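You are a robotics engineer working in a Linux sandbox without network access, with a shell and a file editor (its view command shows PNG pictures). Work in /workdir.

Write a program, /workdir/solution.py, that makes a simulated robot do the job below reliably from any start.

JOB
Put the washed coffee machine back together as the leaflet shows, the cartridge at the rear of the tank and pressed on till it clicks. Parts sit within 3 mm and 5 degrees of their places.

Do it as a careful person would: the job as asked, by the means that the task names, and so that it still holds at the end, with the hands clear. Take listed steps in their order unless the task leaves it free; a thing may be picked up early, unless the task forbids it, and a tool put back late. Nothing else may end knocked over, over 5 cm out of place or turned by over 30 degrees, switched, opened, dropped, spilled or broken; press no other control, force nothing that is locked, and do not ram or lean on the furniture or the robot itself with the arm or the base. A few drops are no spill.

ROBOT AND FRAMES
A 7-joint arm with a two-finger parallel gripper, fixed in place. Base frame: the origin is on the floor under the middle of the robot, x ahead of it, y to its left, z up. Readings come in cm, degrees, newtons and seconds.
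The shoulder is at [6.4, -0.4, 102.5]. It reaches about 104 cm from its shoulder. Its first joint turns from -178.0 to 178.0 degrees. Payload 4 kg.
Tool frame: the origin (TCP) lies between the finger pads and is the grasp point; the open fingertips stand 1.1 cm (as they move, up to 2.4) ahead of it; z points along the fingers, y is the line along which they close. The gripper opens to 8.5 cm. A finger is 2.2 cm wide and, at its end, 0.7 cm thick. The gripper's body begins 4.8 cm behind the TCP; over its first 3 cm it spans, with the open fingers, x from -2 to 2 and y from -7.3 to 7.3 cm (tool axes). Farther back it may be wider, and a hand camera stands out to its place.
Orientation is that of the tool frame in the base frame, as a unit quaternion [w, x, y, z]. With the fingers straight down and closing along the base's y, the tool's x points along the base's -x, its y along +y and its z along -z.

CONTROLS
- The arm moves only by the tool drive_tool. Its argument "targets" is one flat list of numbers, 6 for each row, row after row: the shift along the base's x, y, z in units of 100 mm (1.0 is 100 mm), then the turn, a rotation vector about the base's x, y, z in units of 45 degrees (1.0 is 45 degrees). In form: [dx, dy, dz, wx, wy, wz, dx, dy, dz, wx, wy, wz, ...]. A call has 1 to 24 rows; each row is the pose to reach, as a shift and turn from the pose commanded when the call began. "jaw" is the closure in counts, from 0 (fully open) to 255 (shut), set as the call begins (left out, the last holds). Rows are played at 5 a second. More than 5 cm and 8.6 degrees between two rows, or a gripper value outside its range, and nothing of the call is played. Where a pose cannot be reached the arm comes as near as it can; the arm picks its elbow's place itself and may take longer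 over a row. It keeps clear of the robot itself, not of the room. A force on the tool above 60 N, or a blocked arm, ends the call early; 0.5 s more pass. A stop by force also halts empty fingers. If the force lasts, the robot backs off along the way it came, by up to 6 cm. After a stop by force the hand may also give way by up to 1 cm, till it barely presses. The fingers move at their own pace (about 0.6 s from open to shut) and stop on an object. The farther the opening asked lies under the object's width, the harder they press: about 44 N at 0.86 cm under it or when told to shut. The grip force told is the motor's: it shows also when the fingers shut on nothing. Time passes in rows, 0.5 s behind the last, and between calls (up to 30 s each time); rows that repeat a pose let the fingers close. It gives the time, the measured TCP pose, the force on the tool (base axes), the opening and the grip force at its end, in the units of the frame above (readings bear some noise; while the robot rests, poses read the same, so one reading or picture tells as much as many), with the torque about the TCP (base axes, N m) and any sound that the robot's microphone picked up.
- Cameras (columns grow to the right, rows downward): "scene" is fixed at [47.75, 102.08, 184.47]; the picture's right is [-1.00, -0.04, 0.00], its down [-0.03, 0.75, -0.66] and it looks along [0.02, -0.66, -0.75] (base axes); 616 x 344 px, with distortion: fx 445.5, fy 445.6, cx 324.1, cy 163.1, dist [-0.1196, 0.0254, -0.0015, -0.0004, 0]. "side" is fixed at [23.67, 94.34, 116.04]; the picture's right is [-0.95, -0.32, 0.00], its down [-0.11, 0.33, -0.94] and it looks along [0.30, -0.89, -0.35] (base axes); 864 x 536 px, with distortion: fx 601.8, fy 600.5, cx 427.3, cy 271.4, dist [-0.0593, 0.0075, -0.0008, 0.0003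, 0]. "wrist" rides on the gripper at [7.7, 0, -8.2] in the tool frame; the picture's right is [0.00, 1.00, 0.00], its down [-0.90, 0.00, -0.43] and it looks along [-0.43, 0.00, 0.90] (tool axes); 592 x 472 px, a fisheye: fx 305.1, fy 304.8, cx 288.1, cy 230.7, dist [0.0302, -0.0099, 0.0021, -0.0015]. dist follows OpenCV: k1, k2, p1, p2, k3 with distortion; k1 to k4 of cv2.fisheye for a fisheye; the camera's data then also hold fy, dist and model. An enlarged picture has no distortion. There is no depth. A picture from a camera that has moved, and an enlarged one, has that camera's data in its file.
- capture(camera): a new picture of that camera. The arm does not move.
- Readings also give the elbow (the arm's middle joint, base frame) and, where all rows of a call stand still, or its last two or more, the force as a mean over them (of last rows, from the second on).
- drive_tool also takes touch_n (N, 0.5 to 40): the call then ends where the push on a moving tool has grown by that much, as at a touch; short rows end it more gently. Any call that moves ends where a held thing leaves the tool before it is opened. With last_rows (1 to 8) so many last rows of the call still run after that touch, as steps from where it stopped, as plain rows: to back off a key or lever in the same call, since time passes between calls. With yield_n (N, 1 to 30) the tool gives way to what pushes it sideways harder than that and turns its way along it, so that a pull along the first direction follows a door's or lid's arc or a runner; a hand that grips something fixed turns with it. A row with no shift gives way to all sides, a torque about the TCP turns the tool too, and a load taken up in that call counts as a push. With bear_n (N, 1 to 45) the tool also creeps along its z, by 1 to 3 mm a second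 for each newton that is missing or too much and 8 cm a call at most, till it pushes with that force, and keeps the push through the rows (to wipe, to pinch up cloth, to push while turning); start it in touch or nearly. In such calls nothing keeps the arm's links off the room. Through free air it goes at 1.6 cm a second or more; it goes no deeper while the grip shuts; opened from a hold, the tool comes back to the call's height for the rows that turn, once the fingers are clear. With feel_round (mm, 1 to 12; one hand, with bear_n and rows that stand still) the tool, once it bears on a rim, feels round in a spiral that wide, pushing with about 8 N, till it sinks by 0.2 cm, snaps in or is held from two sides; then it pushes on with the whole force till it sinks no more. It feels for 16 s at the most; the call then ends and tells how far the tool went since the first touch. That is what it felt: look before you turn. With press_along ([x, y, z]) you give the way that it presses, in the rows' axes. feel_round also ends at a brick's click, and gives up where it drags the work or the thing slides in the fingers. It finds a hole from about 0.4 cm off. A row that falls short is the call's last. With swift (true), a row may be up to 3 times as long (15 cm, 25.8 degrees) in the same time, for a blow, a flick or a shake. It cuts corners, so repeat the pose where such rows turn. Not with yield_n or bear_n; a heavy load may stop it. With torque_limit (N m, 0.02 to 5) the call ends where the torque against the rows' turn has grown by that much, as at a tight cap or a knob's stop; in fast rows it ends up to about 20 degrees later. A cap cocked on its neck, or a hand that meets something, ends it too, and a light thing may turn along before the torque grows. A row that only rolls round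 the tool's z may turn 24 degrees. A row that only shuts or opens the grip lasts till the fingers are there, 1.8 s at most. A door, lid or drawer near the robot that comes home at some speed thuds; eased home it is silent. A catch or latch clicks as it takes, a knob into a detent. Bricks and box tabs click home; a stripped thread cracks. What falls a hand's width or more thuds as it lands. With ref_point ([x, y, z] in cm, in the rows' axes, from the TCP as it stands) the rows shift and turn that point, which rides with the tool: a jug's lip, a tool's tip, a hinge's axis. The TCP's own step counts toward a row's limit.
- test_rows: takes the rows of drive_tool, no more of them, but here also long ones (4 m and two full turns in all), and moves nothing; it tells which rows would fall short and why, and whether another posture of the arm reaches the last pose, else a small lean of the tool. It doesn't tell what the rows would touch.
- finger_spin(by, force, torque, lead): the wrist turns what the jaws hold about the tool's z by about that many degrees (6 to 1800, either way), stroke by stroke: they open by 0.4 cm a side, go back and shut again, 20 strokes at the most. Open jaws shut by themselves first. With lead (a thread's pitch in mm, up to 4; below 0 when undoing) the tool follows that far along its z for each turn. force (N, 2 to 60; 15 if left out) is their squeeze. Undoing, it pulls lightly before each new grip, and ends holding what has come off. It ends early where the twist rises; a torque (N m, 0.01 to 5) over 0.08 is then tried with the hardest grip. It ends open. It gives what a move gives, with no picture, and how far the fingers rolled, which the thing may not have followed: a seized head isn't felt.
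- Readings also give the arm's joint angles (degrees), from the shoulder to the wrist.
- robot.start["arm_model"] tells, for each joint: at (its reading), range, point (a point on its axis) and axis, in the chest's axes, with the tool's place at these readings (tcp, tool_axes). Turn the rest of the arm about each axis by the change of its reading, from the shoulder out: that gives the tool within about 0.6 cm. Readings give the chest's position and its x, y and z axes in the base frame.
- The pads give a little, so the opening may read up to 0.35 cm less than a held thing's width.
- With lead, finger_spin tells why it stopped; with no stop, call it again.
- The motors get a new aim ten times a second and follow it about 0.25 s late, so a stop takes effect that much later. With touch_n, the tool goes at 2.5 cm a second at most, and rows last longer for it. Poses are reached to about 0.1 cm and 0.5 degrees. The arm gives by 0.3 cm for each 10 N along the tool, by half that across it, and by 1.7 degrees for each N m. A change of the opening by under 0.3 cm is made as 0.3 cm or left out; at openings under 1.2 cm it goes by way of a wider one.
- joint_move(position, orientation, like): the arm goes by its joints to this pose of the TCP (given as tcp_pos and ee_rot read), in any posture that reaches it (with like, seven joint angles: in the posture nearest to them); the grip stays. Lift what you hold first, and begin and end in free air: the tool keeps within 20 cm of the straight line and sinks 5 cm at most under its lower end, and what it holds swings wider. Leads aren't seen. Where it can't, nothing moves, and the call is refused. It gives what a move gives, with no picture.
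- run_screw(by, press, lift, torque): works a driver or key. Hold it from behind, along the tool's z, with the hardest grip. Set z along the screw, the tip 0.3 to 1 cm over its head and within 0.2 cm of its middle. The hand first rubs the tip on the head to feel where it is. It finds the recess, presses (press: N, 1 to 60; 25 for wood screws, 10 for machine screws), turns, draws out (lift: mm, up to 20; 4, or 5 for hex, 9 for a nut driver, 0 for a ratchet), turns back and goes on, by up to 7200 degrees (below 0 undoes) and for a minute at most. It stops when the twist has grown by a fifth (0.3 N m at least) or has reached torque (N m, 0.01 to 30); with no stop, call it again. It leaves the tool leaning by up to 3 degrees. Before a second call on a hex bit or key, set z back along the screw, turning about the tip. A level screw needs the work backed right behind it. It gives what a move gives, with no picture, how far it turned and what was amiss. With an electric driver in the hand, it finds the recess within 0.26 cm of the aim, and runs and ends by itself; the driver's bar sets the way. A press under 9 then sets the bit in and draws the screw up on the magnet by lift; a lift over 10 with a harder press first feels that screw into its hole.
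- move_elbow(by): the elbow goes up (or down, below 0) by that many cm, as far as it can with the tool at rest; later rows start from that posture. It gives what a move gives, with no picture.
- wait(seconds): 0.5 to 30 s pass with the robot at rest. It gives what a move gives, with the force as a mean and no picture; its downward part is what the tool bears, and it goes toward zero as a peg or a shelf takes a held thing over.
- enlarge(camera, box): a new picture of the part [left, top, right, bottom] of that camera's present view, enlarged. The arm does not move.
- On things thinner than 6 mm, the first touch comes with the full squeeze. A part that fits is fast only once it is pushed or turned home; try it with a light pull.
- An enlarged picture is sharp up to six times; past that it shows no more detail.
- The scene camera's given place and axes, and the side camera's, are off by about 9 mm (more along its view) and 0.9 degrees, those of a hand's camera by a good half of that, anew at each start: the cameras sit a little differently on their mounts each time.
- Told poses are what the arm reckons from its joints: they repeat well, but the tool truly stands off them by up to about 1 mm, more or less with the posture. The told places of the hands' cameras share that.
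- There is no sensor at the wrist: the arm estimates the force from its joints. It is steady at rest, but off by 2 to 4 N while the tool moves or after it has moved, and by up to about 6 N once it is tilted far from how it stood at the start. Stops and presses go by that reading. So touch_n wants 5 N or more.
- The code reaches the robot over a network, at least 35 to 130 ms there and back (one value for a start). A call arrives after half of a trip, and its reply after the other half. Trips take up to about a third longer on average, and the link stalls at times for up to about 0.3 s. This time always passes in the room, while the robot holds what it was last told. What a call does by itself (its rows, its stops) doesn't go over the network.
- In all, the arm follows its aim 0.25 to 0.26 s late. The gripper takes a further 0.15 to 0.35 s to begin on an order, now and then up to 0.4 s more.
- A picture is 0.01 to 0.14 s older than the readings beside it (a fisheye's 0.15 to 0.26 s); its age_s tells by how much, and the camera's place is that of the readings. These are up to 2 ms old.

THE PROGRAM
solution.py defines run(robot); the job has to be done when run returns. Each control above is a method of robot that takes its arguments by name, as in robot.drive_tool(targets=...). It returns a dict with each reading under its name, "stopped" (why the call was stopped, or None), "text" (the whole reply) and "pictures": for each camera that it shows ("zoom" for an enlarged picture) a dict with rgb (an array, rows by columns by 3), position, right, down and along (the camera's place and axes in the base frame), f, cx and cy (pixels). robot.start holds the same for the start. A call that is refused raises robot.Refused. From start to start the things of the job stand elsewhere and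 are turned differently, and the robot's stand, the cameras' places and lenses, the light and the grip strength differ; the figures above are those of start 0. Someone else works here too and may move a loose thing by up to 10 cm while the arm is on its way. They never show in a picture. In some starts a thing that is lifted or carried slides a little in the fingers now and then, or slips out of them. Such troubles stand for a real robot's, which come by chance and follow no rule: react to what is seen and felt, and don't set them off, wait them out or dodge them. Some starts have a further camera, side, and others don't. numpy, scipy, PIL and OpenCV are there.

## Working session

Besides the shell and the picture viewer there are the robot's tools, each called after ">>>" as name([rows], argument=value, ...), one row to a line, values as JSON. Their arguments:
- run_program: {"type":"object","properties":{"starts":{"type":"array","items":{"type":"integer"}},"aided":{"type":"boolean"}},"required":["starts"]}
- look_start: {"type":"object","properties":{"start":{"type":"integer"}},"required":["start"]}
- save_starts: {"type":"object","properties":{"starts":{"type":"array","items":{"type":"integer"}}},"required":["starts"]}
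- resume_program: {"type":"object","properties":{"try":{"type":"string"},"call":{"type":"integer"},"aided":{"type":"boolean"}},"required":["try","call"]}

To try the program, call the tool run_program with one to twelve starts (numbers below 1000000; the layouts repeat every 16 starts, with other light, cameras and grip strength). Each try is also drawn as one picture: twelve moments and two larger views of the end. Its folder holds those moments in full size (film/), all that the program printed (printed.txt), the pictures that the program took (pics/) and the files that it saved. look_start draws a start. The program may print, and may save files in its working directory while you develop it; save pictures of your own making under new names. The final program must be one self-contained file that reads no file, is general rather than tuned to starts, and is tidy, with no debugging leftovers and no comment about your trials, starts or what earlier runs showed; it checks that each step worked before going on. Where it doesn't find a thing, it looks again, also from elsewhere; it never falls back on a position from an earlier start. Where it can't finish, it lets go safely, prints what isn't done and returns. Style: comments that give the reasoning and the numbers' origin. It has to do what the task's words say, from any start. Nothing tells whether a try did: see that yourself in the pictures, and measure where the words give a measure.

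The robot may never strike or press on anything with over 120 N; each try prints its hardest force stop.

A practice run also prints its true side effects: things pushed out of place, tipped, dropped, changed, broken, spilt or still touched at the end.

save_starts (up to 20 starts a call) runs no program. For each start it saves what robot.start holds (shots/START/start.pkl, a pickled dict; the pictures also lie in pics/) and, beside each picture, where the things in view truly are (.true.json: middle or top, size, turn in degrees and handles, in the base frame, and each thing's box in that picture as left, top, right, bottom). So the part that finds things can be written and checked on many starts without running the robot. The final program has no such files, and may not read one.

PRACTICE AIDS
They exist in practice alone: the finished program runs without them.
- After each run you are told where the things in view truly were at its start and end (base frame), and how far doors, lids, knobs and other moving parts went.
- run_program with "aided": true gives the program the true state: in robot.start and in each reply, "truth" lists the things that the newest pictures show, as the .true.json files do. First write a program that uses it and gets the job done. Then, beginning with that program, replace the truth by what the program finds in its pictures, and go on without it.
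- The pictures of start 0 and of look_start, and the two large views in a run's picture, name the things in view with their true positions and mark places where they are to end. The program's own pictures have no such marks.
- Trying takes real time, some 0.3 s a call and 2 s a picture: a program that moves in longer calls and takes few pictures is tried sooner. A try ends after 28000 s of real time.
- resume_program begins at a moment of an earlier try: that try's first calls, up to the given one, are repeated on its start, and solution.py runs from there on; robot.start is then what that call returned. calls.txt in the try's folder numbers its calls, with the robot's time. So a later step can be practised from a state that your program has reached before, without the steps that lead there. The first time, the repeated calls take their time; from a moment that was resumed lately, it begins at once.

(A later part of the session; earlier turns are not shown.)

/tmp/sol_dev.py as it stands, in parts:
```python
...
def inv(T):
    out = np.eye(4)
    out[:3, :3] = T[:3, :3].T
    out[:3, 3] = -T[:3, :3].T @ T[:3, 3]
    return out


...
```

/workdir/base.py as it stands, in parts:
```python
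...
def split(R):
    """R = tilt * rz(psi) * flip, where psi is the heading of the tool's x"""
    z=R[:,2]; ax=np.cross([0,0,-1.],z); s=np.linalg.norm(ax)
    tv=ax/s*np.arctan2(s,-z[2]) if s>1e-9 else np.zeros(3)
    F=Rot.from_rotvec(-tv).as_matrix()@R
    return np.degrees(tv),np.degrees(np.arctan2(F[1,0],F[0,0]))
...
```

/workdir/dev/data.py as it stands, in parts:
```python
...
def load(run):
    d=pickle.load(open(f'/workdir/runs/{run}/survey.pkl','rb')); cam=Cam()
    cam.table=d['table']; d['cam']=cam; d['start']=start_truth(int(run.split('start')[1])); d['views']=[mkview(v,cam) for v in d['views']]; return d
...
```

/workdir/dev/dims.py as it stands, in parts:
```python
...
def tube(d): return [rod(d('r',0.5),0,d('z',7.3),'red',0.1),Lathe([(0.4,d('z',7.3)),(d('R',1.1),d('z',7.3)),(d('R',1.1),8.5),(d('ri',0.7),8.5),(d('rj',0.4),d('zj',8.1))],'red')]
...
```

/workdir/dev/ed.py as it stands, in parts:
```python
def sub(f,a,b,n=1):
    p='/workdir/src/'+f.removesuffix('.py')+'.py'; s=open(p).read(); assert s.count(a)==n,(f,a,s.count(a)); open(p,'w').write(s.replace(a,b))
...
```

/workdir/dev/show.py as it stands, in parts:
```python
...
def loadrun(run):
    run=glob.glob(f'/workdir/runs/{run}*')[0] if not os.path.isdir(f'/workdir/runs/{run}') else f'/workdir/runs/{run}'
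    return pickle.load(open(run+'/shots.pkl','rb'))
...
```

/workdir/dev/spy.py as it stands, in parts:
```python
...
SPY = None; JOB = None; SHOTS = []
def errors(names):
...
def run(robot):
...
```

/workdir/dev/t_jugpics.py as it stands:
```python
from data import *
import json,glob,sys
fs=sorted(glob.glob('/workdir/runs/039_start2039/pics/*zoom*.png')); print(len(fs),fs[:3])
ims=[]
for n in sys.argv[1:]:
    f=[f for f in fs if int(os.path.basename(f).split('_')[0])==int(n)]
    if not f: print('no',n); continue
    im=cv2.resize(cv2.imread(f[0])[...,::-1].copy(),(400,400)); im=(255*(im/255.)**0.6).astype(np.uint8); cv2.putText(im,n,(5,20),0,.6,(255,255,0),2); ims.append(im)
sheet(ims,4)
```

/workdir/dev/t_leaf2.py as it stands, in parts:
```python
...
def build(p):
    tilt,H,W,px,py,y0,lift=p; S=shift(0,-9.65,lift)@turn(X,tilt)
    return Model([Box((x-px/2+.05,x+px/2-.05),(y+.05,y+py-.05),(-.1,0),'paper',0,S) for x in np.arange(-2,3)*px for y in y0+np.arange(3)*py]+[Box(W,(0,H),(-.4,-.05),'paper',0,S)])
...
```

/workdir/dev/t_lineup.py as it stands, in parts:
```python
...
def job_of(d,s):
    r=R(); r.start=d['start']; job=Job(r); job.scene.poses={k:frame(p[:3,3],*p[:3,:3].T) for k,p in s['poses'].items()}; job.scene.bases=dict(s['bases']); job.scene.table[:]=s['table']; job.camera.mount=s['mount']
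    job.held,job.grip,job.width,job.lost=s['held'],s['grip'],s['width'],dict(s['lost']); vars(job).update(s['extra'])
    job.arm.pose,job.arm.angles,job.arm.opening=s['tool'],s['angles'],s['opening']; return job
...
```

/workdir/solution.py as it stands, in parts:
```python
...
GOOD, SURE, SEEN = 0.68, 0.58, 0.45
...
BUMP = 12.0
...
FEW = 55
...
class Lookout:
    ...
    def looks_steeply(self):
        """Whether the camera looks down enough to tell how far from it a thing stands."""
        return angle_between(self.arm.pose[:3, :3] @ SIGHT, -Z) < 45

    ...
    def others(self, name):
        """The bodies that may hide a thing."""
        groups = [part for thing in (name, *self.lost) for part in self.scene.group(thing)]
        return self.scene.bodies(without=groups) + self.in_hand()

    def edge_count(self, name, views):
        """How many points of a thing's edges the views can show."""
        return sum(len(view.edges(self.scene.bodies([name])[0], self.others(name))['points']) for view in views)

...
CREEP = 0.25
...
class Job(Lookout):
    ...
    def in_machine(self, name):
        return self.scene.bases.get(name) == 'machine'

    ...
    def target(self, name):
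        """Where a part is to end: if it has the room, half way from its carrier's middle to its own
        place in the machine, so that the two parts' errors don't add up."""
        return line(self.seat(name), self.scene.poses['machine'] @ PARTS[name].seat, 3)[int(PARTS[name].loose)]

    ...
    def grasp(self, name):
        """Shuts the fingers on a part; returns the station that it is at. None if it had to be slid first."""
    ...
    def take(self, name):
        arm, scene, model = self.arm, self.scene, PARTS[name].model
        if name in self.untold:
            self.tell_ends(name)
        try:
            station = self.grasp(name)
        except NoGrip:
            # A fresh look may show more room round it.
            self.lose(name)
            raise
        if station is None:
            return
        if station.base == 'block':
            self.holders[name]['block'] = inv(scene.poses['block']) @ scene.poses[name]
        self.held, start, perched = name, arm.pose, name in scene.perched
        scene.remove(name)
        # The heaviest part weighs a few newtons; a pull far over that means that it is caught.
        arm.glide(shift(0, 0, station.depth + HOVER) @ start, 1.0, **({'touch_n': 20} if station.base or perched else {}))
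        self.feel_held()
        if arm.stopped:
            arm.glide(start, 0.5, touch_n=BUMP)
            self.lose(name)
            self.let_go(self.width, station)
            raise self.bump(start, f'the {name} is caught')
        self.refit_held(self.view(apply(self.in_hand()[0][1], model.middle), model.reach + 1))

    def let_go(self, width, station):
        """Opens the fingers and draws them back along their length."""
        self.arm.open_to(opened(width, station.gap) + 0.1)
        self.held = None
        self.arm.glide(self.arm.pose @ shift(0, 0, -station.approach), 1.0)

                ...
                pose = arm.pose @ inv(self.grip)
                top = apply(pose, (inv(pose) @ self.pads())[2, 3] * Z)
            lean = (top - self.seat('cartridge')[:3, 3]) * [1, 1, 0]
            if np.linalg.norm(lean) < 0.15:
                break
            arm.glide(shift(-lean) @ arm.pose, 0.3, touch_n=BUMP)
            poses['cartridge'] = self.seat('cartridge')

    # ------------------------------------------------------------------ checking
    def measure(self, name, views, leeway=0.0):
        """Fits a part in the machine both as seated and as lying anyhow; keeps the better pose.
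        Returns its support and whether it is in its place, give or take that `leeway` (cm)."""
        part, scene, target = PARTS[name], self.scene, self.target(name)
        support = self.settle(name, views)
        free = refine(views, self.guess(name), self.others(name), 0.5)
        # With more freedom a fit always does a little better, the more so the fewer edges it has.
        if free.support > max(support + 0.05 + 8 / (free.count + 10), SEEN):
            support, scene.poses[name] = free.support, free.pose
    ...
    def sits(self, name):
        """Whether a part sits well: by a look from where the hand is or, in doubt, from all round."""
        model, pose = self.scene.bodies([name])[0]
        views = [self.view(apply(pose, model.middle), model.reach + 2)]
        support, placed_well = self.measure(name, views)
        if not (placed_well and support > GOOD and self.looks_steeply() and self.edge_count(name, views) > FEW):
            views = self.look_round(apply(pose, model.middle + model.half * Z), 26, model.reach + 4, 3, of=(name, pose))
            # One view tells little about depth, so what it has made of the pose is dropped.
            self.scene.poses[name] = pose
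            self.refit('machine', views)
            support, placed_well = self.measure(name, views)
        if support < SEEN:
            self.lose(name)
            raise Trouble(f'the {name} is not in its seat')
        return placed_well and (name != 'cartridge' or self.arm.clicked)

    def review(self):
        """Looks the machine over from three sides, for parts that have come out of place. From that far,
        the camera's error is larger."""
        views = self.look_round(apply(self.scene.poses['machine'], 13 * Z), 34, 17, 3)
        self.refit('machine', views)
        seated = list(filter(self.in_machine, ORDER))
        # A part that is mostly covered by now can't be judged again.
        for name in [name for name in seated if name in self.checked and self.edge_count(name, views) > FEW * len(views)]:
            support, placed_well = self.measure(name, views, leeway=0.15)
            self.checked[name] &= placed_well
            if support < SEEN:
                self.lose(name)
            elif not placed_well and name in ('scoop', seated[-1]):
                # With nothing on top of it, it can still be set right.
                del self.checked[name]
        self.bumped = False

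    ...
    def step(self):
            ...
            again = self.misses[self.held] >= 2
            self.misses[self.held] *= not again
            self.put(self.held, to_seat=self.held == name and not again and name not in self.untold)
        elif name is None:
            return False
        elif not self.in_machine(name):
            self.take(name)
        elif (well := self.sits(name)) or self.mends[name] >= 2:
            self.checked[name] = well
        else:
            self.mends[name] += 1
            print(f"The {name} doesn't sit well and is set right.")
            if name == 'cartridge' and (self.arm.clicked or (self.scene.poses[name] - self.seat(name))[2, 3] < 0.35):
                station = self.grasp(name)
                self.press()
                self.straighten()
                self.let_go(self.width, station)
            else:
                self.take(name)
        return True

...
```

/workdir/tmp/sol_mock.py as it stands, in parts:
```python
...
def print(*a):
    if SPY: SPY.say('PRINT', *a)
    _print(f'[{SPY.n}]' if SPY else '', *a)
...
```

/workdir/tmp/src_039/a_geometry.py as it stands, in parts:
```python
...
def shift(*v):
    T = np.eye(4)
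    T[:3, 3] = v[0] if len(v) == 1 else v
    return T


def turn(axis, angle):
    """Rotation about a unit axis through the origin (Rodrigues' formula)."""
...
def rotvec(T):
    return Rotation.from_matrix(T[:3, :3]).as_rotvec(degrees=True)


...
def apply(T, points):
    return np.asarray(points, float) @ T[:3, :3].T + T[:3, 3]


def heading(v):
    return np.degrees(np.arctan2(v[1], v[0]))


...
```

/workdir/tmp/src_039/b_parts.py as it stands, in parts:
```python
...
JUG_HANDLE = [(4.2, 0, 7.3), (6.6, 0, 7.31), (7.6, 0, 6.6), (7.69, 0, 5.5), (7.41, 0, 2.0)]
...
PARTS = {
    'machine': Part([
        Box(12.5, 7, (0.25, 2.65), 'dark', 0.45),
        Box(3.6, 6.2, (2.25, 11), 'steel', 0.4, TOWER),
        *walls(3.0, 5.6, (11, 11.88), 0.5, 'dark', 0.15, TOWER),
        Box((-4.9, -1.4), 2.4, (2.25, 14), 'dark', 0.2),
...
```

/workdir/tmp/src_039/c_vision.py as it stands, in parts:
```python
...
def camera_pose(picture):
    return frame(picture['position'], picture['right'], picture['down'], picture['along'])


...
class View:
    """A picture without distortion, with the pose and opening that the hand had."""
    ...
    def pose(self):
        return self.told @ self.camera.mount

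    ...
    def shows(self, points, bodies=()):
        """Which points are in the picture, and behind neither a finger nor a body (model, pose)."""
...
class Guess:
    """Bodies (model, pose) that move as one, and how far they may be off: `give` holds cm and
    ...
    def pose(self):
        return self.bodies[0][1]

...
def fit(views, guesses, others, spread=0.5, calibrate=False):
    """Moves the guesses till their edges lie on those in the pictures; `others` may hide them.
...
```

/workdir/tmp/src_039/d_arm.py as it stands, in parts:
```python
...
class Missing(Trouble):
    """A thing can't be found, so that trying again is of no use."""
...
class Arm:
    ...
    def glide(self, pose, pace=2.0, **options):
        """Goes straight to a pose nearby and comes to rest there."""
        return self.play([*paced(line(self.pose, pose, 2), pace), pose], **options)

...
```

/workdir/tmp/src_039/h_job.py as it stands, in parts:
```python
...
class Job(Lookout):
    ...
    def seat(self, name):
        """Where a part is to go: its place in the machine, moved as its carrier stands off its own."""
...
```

```bash
cd /workdir/dev; python3 t_jugpics.py 234 240 250 265 271 294 297 303 327 334 359 365; cd ..; W=220 ./lg 040_start2027 196 222 'XXXX' | grep -v 'view\|> ' | cut -c1-210 | head -60
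```

```text
164 ['/workdir/runs/039_start2039/pics/004_zoom.png', '/workdir/runs/039_start2039/pics/007_zoom.png', '/workdir/runs/039_start2039/pics/011_zoom.png']
[ 196 414.4] fit jug sup 0.85 n 479 moved [ 0.04 0.02 -0. ] [ 0. -0. 0.23]
[ 196 414.4] fit jug sup 0.85 n 478 moved [ 0.04 0.02 -0. ] [ 0. -0. 0.2]
[ 196 414.4] < refit 0.07820171442632598 jug: d[-0.12 0.06 -0.05] yaw 0.8 tilt 0.0/0 (0.1s)
[ 197 417.2] . drive 10 {'touch_n': 7.0} [76.25 31.13 82.37] F [ 1.1 -0.1 1.2] w 8.48 q [ 18 64 -3 44 -10 55 37] 
[ 198 419.2] . drive 5 {'jaw': 67} [76.29 31.16 82.53] F [ 1.15 -0.17 3.3 ] w 7.24 q [ 18 64 -3 44 -10 55 37] 
[ 199 420.6] . drive 4 [76.29 31.15 83.55] F [ 0.8 0.2 -1.6] w 7.24 q [ 18 63 -3 44 -10 56 36] 
[ 200 420.6] fit jug sup 0.72 n 393 moved [ 0.21 -0.01 -0.04] [ 0.27 -0.75 0.33]
[ 200 420.6] fit jug sup 0.78 n 390 moved [ 0.27 -0.02 -0.03] [-0.13 -1.08 0.97]
[ 200 420.6] < refit_held True jug: d[-0.03 0.02 -0.06] yaw 0.7 tilt 1.0/0 (0.0s)
[ 200 420.6] < take jug: d[-0.03 0.02 -0.06] yaw 0.7 tilt 1.0/0; machine: d[ 0.14 -0.19 -0.03] yaw -0.1 tilt 0.0/0 (1.6s)
[ 200 420.6] < next_step machine[20 c0.1] grips [-0.25 0.11 7.13]a29w7.2/c0.0 (0.0s)
[ 201 423.1] . drive 3 [76.28 31.14 90.2 ] F [ 2.6 1.2 -1.5] w 7.24 q [19 60 -3 38 -9 65 34] 
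[ 202 425.7] . drive 4 [76.23 31.14 99.2 ] F [ 1.8 0.9 -1.7] w 7.24 q [19 60 -2 21 -8 82 32] 
[ 203 428.8] . joint 0 [69.51 33.65 94.83] F [ 1.3 0. -1.4] w 7.24 q [ 22 50 -2 50 -13 64 41] 
[ 204 431.0] . drive 3 [69.5 33.67 99.17] F [ 2.1 0.4 -2.5] w 7.24 q [ 22 49 -2 44 -12 72 39] 
[ 205 433.7] . joint 0 [58.48 37.39 99.25] F [-0.2 0.4 -1.9] w 7.24 q [ 29 38 1 66 -16 62 46] 
[ 206 433.7] fit machine sup 0.66 n 546 moved [-0.26 0.08 -0. ] [-0. 0. -0.59]
[ 206 433.7] fit machine sup 0.65 n 543 moved [-0.26 0.07 -0. ] [-0. 0. -0.58]
[ 206 433.7] fit machine sup 0.65 n 539 moved [ 0.49 0.07 -0. ] [-0. 0. -0.62]
[ 206 433.7] fit machine sup 0.42 n 543 moved [-0.48 -0.32 -0. ] [-0. 0. 0.62]
[ 206 433.7] fit machine sup 0.46 n 531 moved [ 0.33 0.07 -0. ] [-0. 0. -0.16]
[ 206 433.7] fit machine sup 0.67 n 529 moved [-0.25 -0.67 -0. ] [-0. 0. -0.56]
[ 206 433.7] fit machine sup 0.65 n 539 moved [-0.26 0.08 -0. ] [-0. 0. 1.59]
[ 206 433.7] fit machine sup 0.66 n 528 moved [-0.26 0.07 -0. ] [-0. 0. -2.84]
[ 206 433.7] < refit 0.43849298954591887 machine: d[-0.11 -0.12 -0.03] yaw -0.7 tilt 0.0/0 (0.5s)
[ 207 433.7] fit bracket sup 0.74 n 87 moved [-0.04 -0.1 0. ] [ 0. -0. 0.24]
[ 208 440.0] . drive 5 {'touch_n': 12.0} [58.44 37.4 87.29] F [ 2.1 1.2 -1.4] w 7.24 q [ 28 44 -2 76 -17 46 52] 
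[ 209 440.0] fit jug sup 0.85 n 425 moved [0.04 0.01 0. ] [ 0.15 0.16 -0.06]
[ 209 440.0] fit jug sup 0.88 n 425 moved [ 0.01 0.01 -0.01] [ 0.42 0.77 -0.44]
[ 209 440.0] < refit_held True jug: d[-0.08 -0.02 -0.04] yaw 1.1 tilt 0.3/1 (0.1s)
[ 209 440.0] fit machine sup 0.82 n 170 moved [-0.07 -0.01 -0. ] [0. 0. 0.67]
[ 209 440.0] fit machine sup 0.82 n 171 moved [-0.07 -0.01 -0. ] [0. 0. 0.67]
[ 209 440.0] < refit 0.26665676665865573 machine: d[-0.19 -0.12 -0.03] yaw 0.0 tilt 0.0/0 (0.1s)
[ 209 440.0] < line_up None jug: d[-0.08 -0.02 -0.04] yaw 1.1 tilt 0.3/1; machine: d[-0.19 -0.12 -0.03] yaw 0.0 tilt 0.0/0 (0.1s)
[ 210 441.4] . drive 3 [58.1 37.43 87.49] F [ 0.6 0.6 -1.8] w 7.24 q [ 28 44 -2 77 -17 46 51] 
[ 211 441.4] fit jug sup 0.87 n 425 moved [-0.02 -0.01 0.01] [-0. 0.3 -0.11]
[ 211 441.4] fit jug sup 0.89 n 427 moved [-0.06 -0. -0.01] [ 0.33 0.98 -0.57]
[ 211 441.4] < refit_held True jug: d[-0.14 -0.03 -0.02] yaw 1.0 tilt 0.5/1 (0.1s)
[ 211 441.4] fit machine sup 0.83 n 191 moved [-0.02 -0. -0. ] [ 0. 0. -0.01]
[ 211 441.4] fit machine sup 0.83 n 192 moved [-0.02 -0. -0. ] [ 0. 0. -0.01]
[ 211 441.4] < refit 0.022982390742404702 machine: d[-0.21 -0.13 -0.03] yaw -0.0 tilt 0.0/0 (0.1s)
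[ 211 441.4] < line_up None jug: d[-0.14 -0.03 -0.02] yaw 1.0 tilt 0.5/1; machine: d[-0.21 -0.13 -0.03] yaw -0.0 tilt 0.0/0 (0.1s)
[ 212 442.9] . drive 3 [58.11 37.45 87.4 ] F [ 1.2 0.7 -2.4] w 7.24 q [ 28 44 -2 77 -16 45 51] 
[ 213 445.3] . drive 9 {'touch_n': 7.0} [58.13 37.5 85.42] F [ 1.7 1.2 -1.2] w 7.24 q [ 28 45 -2 79 -17 42 52] 
[ 214 447.7] . drive 9 {'touch_n': 7.0} [58.08 37.41 85.29] F [1.8 0.1 3.9] w 7.24 q [ 28 46 -3 79 -17 42 52] 
[ 214 447.7] < lower 0 (0.0s)
[ 215 450.3] . drive 5 {'jaw': 18} [58.08 37.41 85.3 ] F [0.94 0.55 0.94] w 7.88 q [ 28 46 -3 79 -17 42 52] 
[ 216 452.1] . drive 6 [57.75 36.48 87.9 ] F [ 1.6 -0.4 0.7] w 7.88 q [ 27 43 -3 79 -16 45 52] 
[ 216 452.1] < put jug: d[-0.13 0.01 -2.3 ] yaw 1.0 tilt 0.0/1; machine: d[-0.21 -0.13 -0.03] yaw -0.0 tilt 0.0/0 (6.1s)
[ 217 452.1] fit jug sup 0.80 n 442 moved [ 0.02 -0.03 0. ] [ 0. 0. -0.31]
[ 217 452.1] fit jug sup 0.81 n 443 moved [ 0.02 -0.03 0. ] [ 0. 0. -0.32]
[ 217 452.1] < settle 0.8019121985168545 jug: d[-0.1 0.08 -0.1 ] yaw 0.7 tilt 0.0/1 (0.1s)
[ 217 452.1] fit jug sup 0.88 n 445 moved [-0.07 0.02 -0.04] [ 0.93 1.61 -0.44]
[ 217 452.1] fit jug sup 0.88 n 444 moved [-0.07 0.02 -0.04] [ 0.89 1.55 -0.46]
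[ 217 452.1] < measure (np.float64(0.8789578893762262), np.True_) jug: d[-0.17 0.11 -0.13] yaw 0.2 tilt 1.9/1 (0.1s)
[ 217 452.1] < sits True jug: d[-0.17 0.11 -0.13] yaw 0.2 tilt 1.9/1 (0.2s)
[ 217 452.1] < next_step t[20 c0.3] machine[20 c0.2] grips [-0.72 0. 1.68]a90w3.2/c1.3 (0.3s)
[ 218 454.1] . drive 3 [57.73 36.48 93.17] F [1.2 0.8 1.2] w 7.88 q [ 27 39 -2 75 -15 52 49] 
[ 219 457.0] . joint 0 [82.33 12.51 90.91] F [ 1.5 -0.5 -0.1] w 7.88 q [ 8 58 0 41 -3 61 7] 
[ 220 459.2] . drive 5 {'jaw': 129} [82.33 12.54 90.94] F [ 1.55 0.07 -0.62] w 4.2 q [ 8 58 0 41 -3 61 7] 
```

View /workdir/tmp/a.png

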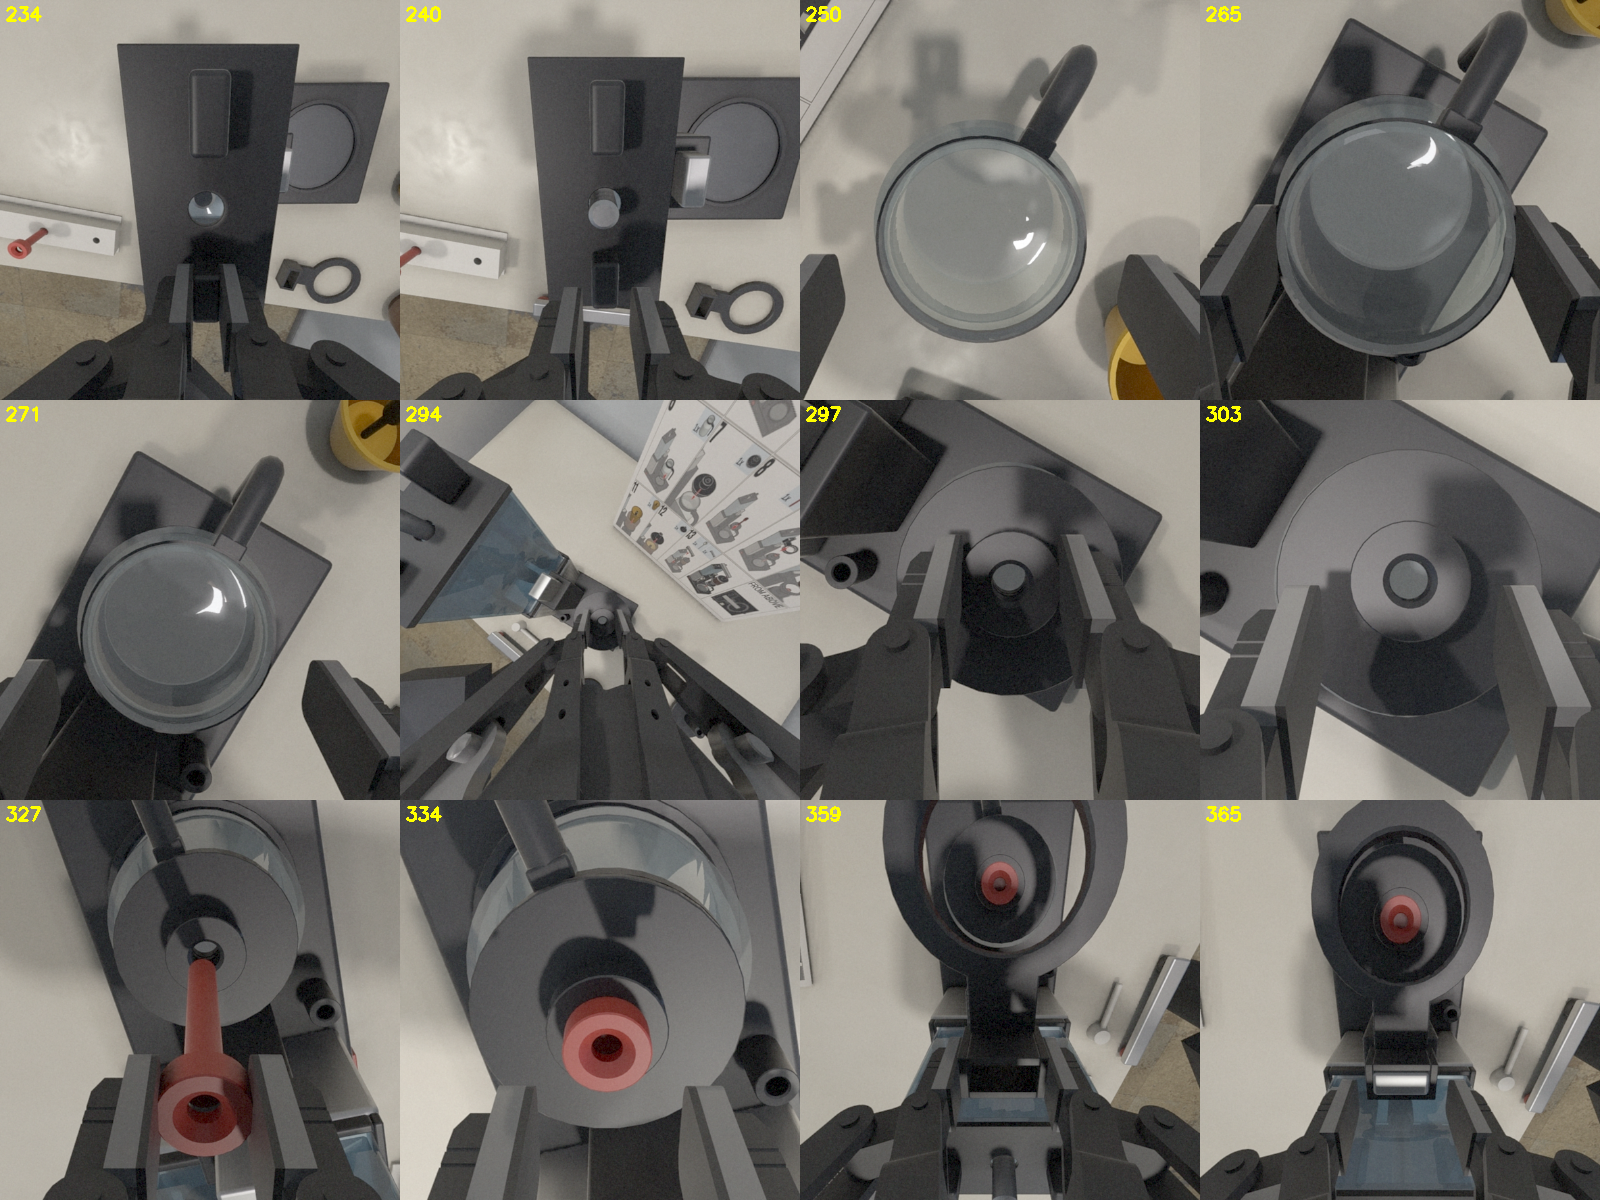

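```bash
cd /workdir/dev; cat > t_jugyaw.py <<'E'
from t_lineup import *
import json
np.set_printoptions(suppress=True,precision=2,linewidth=200)
d=loadrun('040_start2039'); st=[s for s in d['shots'] if s['kind']=='state'][-1]; job=job_of(d,st)
allp=dict(job.scene.poses)
calls=[l.split() for l in open('/workdir/runs/039_start2039/calls.txt') if 'enlarge' in l]
fs=sorted(glob.glob('/workdir/runs/039_start2039/pics/*zoom.png')); print(len(calls),len(fs))
for f,c in zip(fs,calls):
    if int(c[0])<235: continue
    j=json.load(open(f[:-3]+'json')); pic=dict(j,rgb=cv2.imread(f)[...,::-1].copy())
    tool=camera_pose(pic)@inv(job.camera.on_tool); v=View(pic,job.camera,tool,8.5)
    pts=apply(allp['jug'],np.array(JUG_HANDLE)); others=[(PARTS[k].model,allp[k]) for k in ('machine','tank')]
    if v.shows(pts,others).mean()<0.5: continue
    best=None
    for a in (0,4,8):
        g=Guess([(PARTS['jug'].model,allp['machine']@PARTS['jug'].seat@turn(Z,a))],[.15,.15,0,0,0,4],allp['machine']@PARTS['jug'].seat); fit([v],[g],others,0.25)
        if best is None or g.support>best.support: best=g
    print(c[0],c[1],os.path.basename(f)[:3],'yaw %.1f sup %.2f n %d'%(heading(best.pose[:3,0])-heading(allp['machine'][:3,0]),best.support,best.count),end=' | ')
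E
python3 t_jugyaw.py
```

```text
164 164
235 433.9 271 yaw 0.2 sup 0.80 n 606 | 256 468.5 294 yaw 1.0 sup 0.39 n 156 | 257 468.8 295 yaw 1.1 sup 0.35 n 258 | 259 470.5 297 yaw 0.3 sup 0.42 n 625 | 265 480.4 303 yaw 1.8 sup 0.38 n 827 | 284 525.1 324 yaw 8.6 sup 0.50 n 308 | 285 525.5 325 yaw 7.8 sup 0.62 n 139 | 299 554.1 340 yaw 7.3 sup 0.64 n 197 | 300 554.4 341 yaw 7.2 sup 0.64 n 202 | 314 579.5 356 yaw 4.3 sup 0.52 n 308 | 315 579.8 357 yaw 6.2 sup 0.55 n 231 | 344 642.4 387 yaw -0.1 sup 0.48 n 276 | 345 642.8 388 yaw 6.5 sup 0.53 n 199 | 359 662.4 403 yaw 7.5 sup 0.48 n 256 | 360 663.1 404 yaw 7.2 sup 0.51 n 159 | 374 684.8 419 yaw 7.1 sup 0.50 n 302 | 375 685.2 420 yaw 6.8 sup 0.57 n 166 | 404 734.2 450 yaw 6.5 sup 0.37 n 265 | 405 734.7 451 yaw -2.4 sup 0.39 n 176 | 407 736.4 453 yaw 3.7 sup 0.33 n 428 | 413 746.8 459 yaw 5.9 sup 0.34 n 496 | 418 763.9 465 yaw -0.6 sup 0.54 n 210 | 419 764.4 466 yaw -0.0 sup 0.53 n 130 | 459 851.5 508 yaw 7.2 sup 0.37 n 305 | 460 852.1 509 yaw 7.3 sup 0.43 n 158 | 491 928.9 542 yaw 3.8 sup 0.34 n 198 | 492 929.4 543 yaw 7.4 sup 0.37 n 134 | 494 930.3 545 yaw 2.3 sup 0.34 n 155 | 500 940.6 552 yaw 2.5 sup 0.40 n 216 | 504 949.2 556 yaw -1.5 sup 0.31 n 298 | 507 953.4 559 yaw 7.0 sup 0.55 n 305 | 511 960.2 563 yaw 2.3 sup 0.50 n 220 | 
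```

```bash
cd /workdir; cat > tmp/e5.py <<'E'
import sys; sys.path.insert(0,'/workdir/dev')
from ed import *
sub('h_job','''    # ------------------------------------------------------------------ checking
''','''    def turn_jug(self):
        """Turns and slides the jug to its place without lifting it, as other parts are in it."""
        station = self.grasp('jug')
        pose, goal = self.arm.pose @ inv(self.grip), self.target('jug')
        here, there = (apply(place, 4 * Z) * [1, 1, 0] for place in (pose, goal))
        self.arm.glide(shift(there) @ turn(Z, rotvec(goal @ inv(pose))[2]) @ shift(-here) @ self.arm.pose, CREEP, touch_n=BUMP)
        self.scene.poses['jug'] = self.arm.pose @ inv(self.grip)
        self.let_go(self.width, station)

    # ------------------------------------------------------------------ checking
''')
sub('h_job','''        support, placed_well = self.measure(name, views)
        if not (placed_well and support > GOOD and self.looks_steeply() and self.edge_count(name, views) > FEW):
''','''        support, placed_well = self.measure(name, views)
        # Only its handle shows how the jug is turned.
        plain = name != 'jug' or views[0].shows(apply(pose, JUG_HANDLE), self.others(name)).mean() >= 0.5
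        if not (placed_well and plain and support > GOOD and self.looks_steeply() and self.edge_count(name, views) > FEW):
''')
sub('h_job','''            elif not placed_well and name in ('scoop', seated[-1]):
                # With nothing on top of it, it can still be set right.
''','''            elif not placed_well and name in ('jug', 'scoop', seated[-1]):
                # With a handle, or nothing on top of it, it can still be set right.
''')
sub('h_job','''            self.checked[name] = well
''','''            self.checked[name] = well
            if name == 'tube':
                # The round jug may have turned on its plate as its lid and the tube were put in.
                self.mends['jug'] = 0
                del self.checked['jug']
''')
sub('h_job','''                self.let_go(self.width, station)
            else:
                self.take(name)
''','''                self.let_go(self.width, station)
            elif name == 'jug' and self.in_machine('jug lid'):
                self.turn_jug()
            else:
                self.take(name)
''')
E
python3 tmp/e5.py; grep -n "JUG_HANDLE =" -A2 src/b_parts.py; grep -n "def apply" -A5 src/a_geometry.py; grep -n "def glide" -A6 src/d_arm.py
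cat > dev/twister.py <<'E'
# dev only: sets the jug down turned, to practise turning it back. Odd lens seeds skip the check after the tube.
TW = dict()
def tw():
    if not TW:
        rng = np.random.default_rng(int(abs(SPY.start['pictures']['scene']['position'][0]) * 1000))
        TW.update(angle=rng.choice([-1, 1]) * rng.uniform(6, 14), late=rng.random() < 0.4); print('TWIST', TW)
    return TW
_seat = Job.seat
def seat(self, name):
    return _seat(self, name) @ turn(Z, tw()['angle'] * (name == 'jug' and not self.in_machine('jug lid')))
Job.seat = seat
_sits = Job.sits
def sits(self, name):
    if name == 'jug' and tw()['late'] and not self.in_machine('outlet arm'): return True
    r = _sits(self, name)
    if name == 'jug': print('SITS', r, errors(['jug']))
    return r
Job.sits = sits
_step = Job.step
def step(self):
    if not tw()['late'] and 'tube' in self.checked and 'jug' in self.checked: raise Missing('dev stop')
    return _step(self)
Job.step = step
E
./mocks 2 3; cat tmp/mocks.txt; python3 build.py dev/truthpose.py dev/spy.py dev/twister.py; python3 -c "import solution"
```

```text
69:JUG_HANDLE = [(4.2, 0, 7.3), (6.6, 0, 7.31), (7.6, 0, 6.6), (7.69, 0, 5.5), (7.41, 0, 2.0)]
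70-# The holes of the drying block. The tube's, once it is free, takes the scoop's handle with room to spare.
71-BLOCK_HOLES = {'pipe': shift(-7, 0, 0.4), 'tube': shift(0, 0, 0.4), 'scoop': shift(0, 0, 0.4)}
66:def apply(T, points):
67-    return np.asarray(points, float) @ T[:3, :3].T + T[:3, 3]
68-
69-
70-def heading(v):
71-    return np.degrees(np.arctan2(v[1], v[0]))
191:    def glide(self, pose, pace=2.0, **options):
192-        """Goes straight to a pose nearby and comes to rest there."""
193-        return self.play([*paced(line(self.pose, pose, 2), pace), pose], **options)
194-
195-    def open_to(self, opening):
196-        """Sets the fingers and stands still till they are there (1.4 s, with their delay)."""
197-        jaw = int(round(255 * np.clip(1 - opening / FULL_OPENING, 0, 1)))
3:       1 3 calls 331 pics 156 sim 718 real 45
2:       1 2 calls 328 pics 156 sim 714 real 50
2833 lines
```

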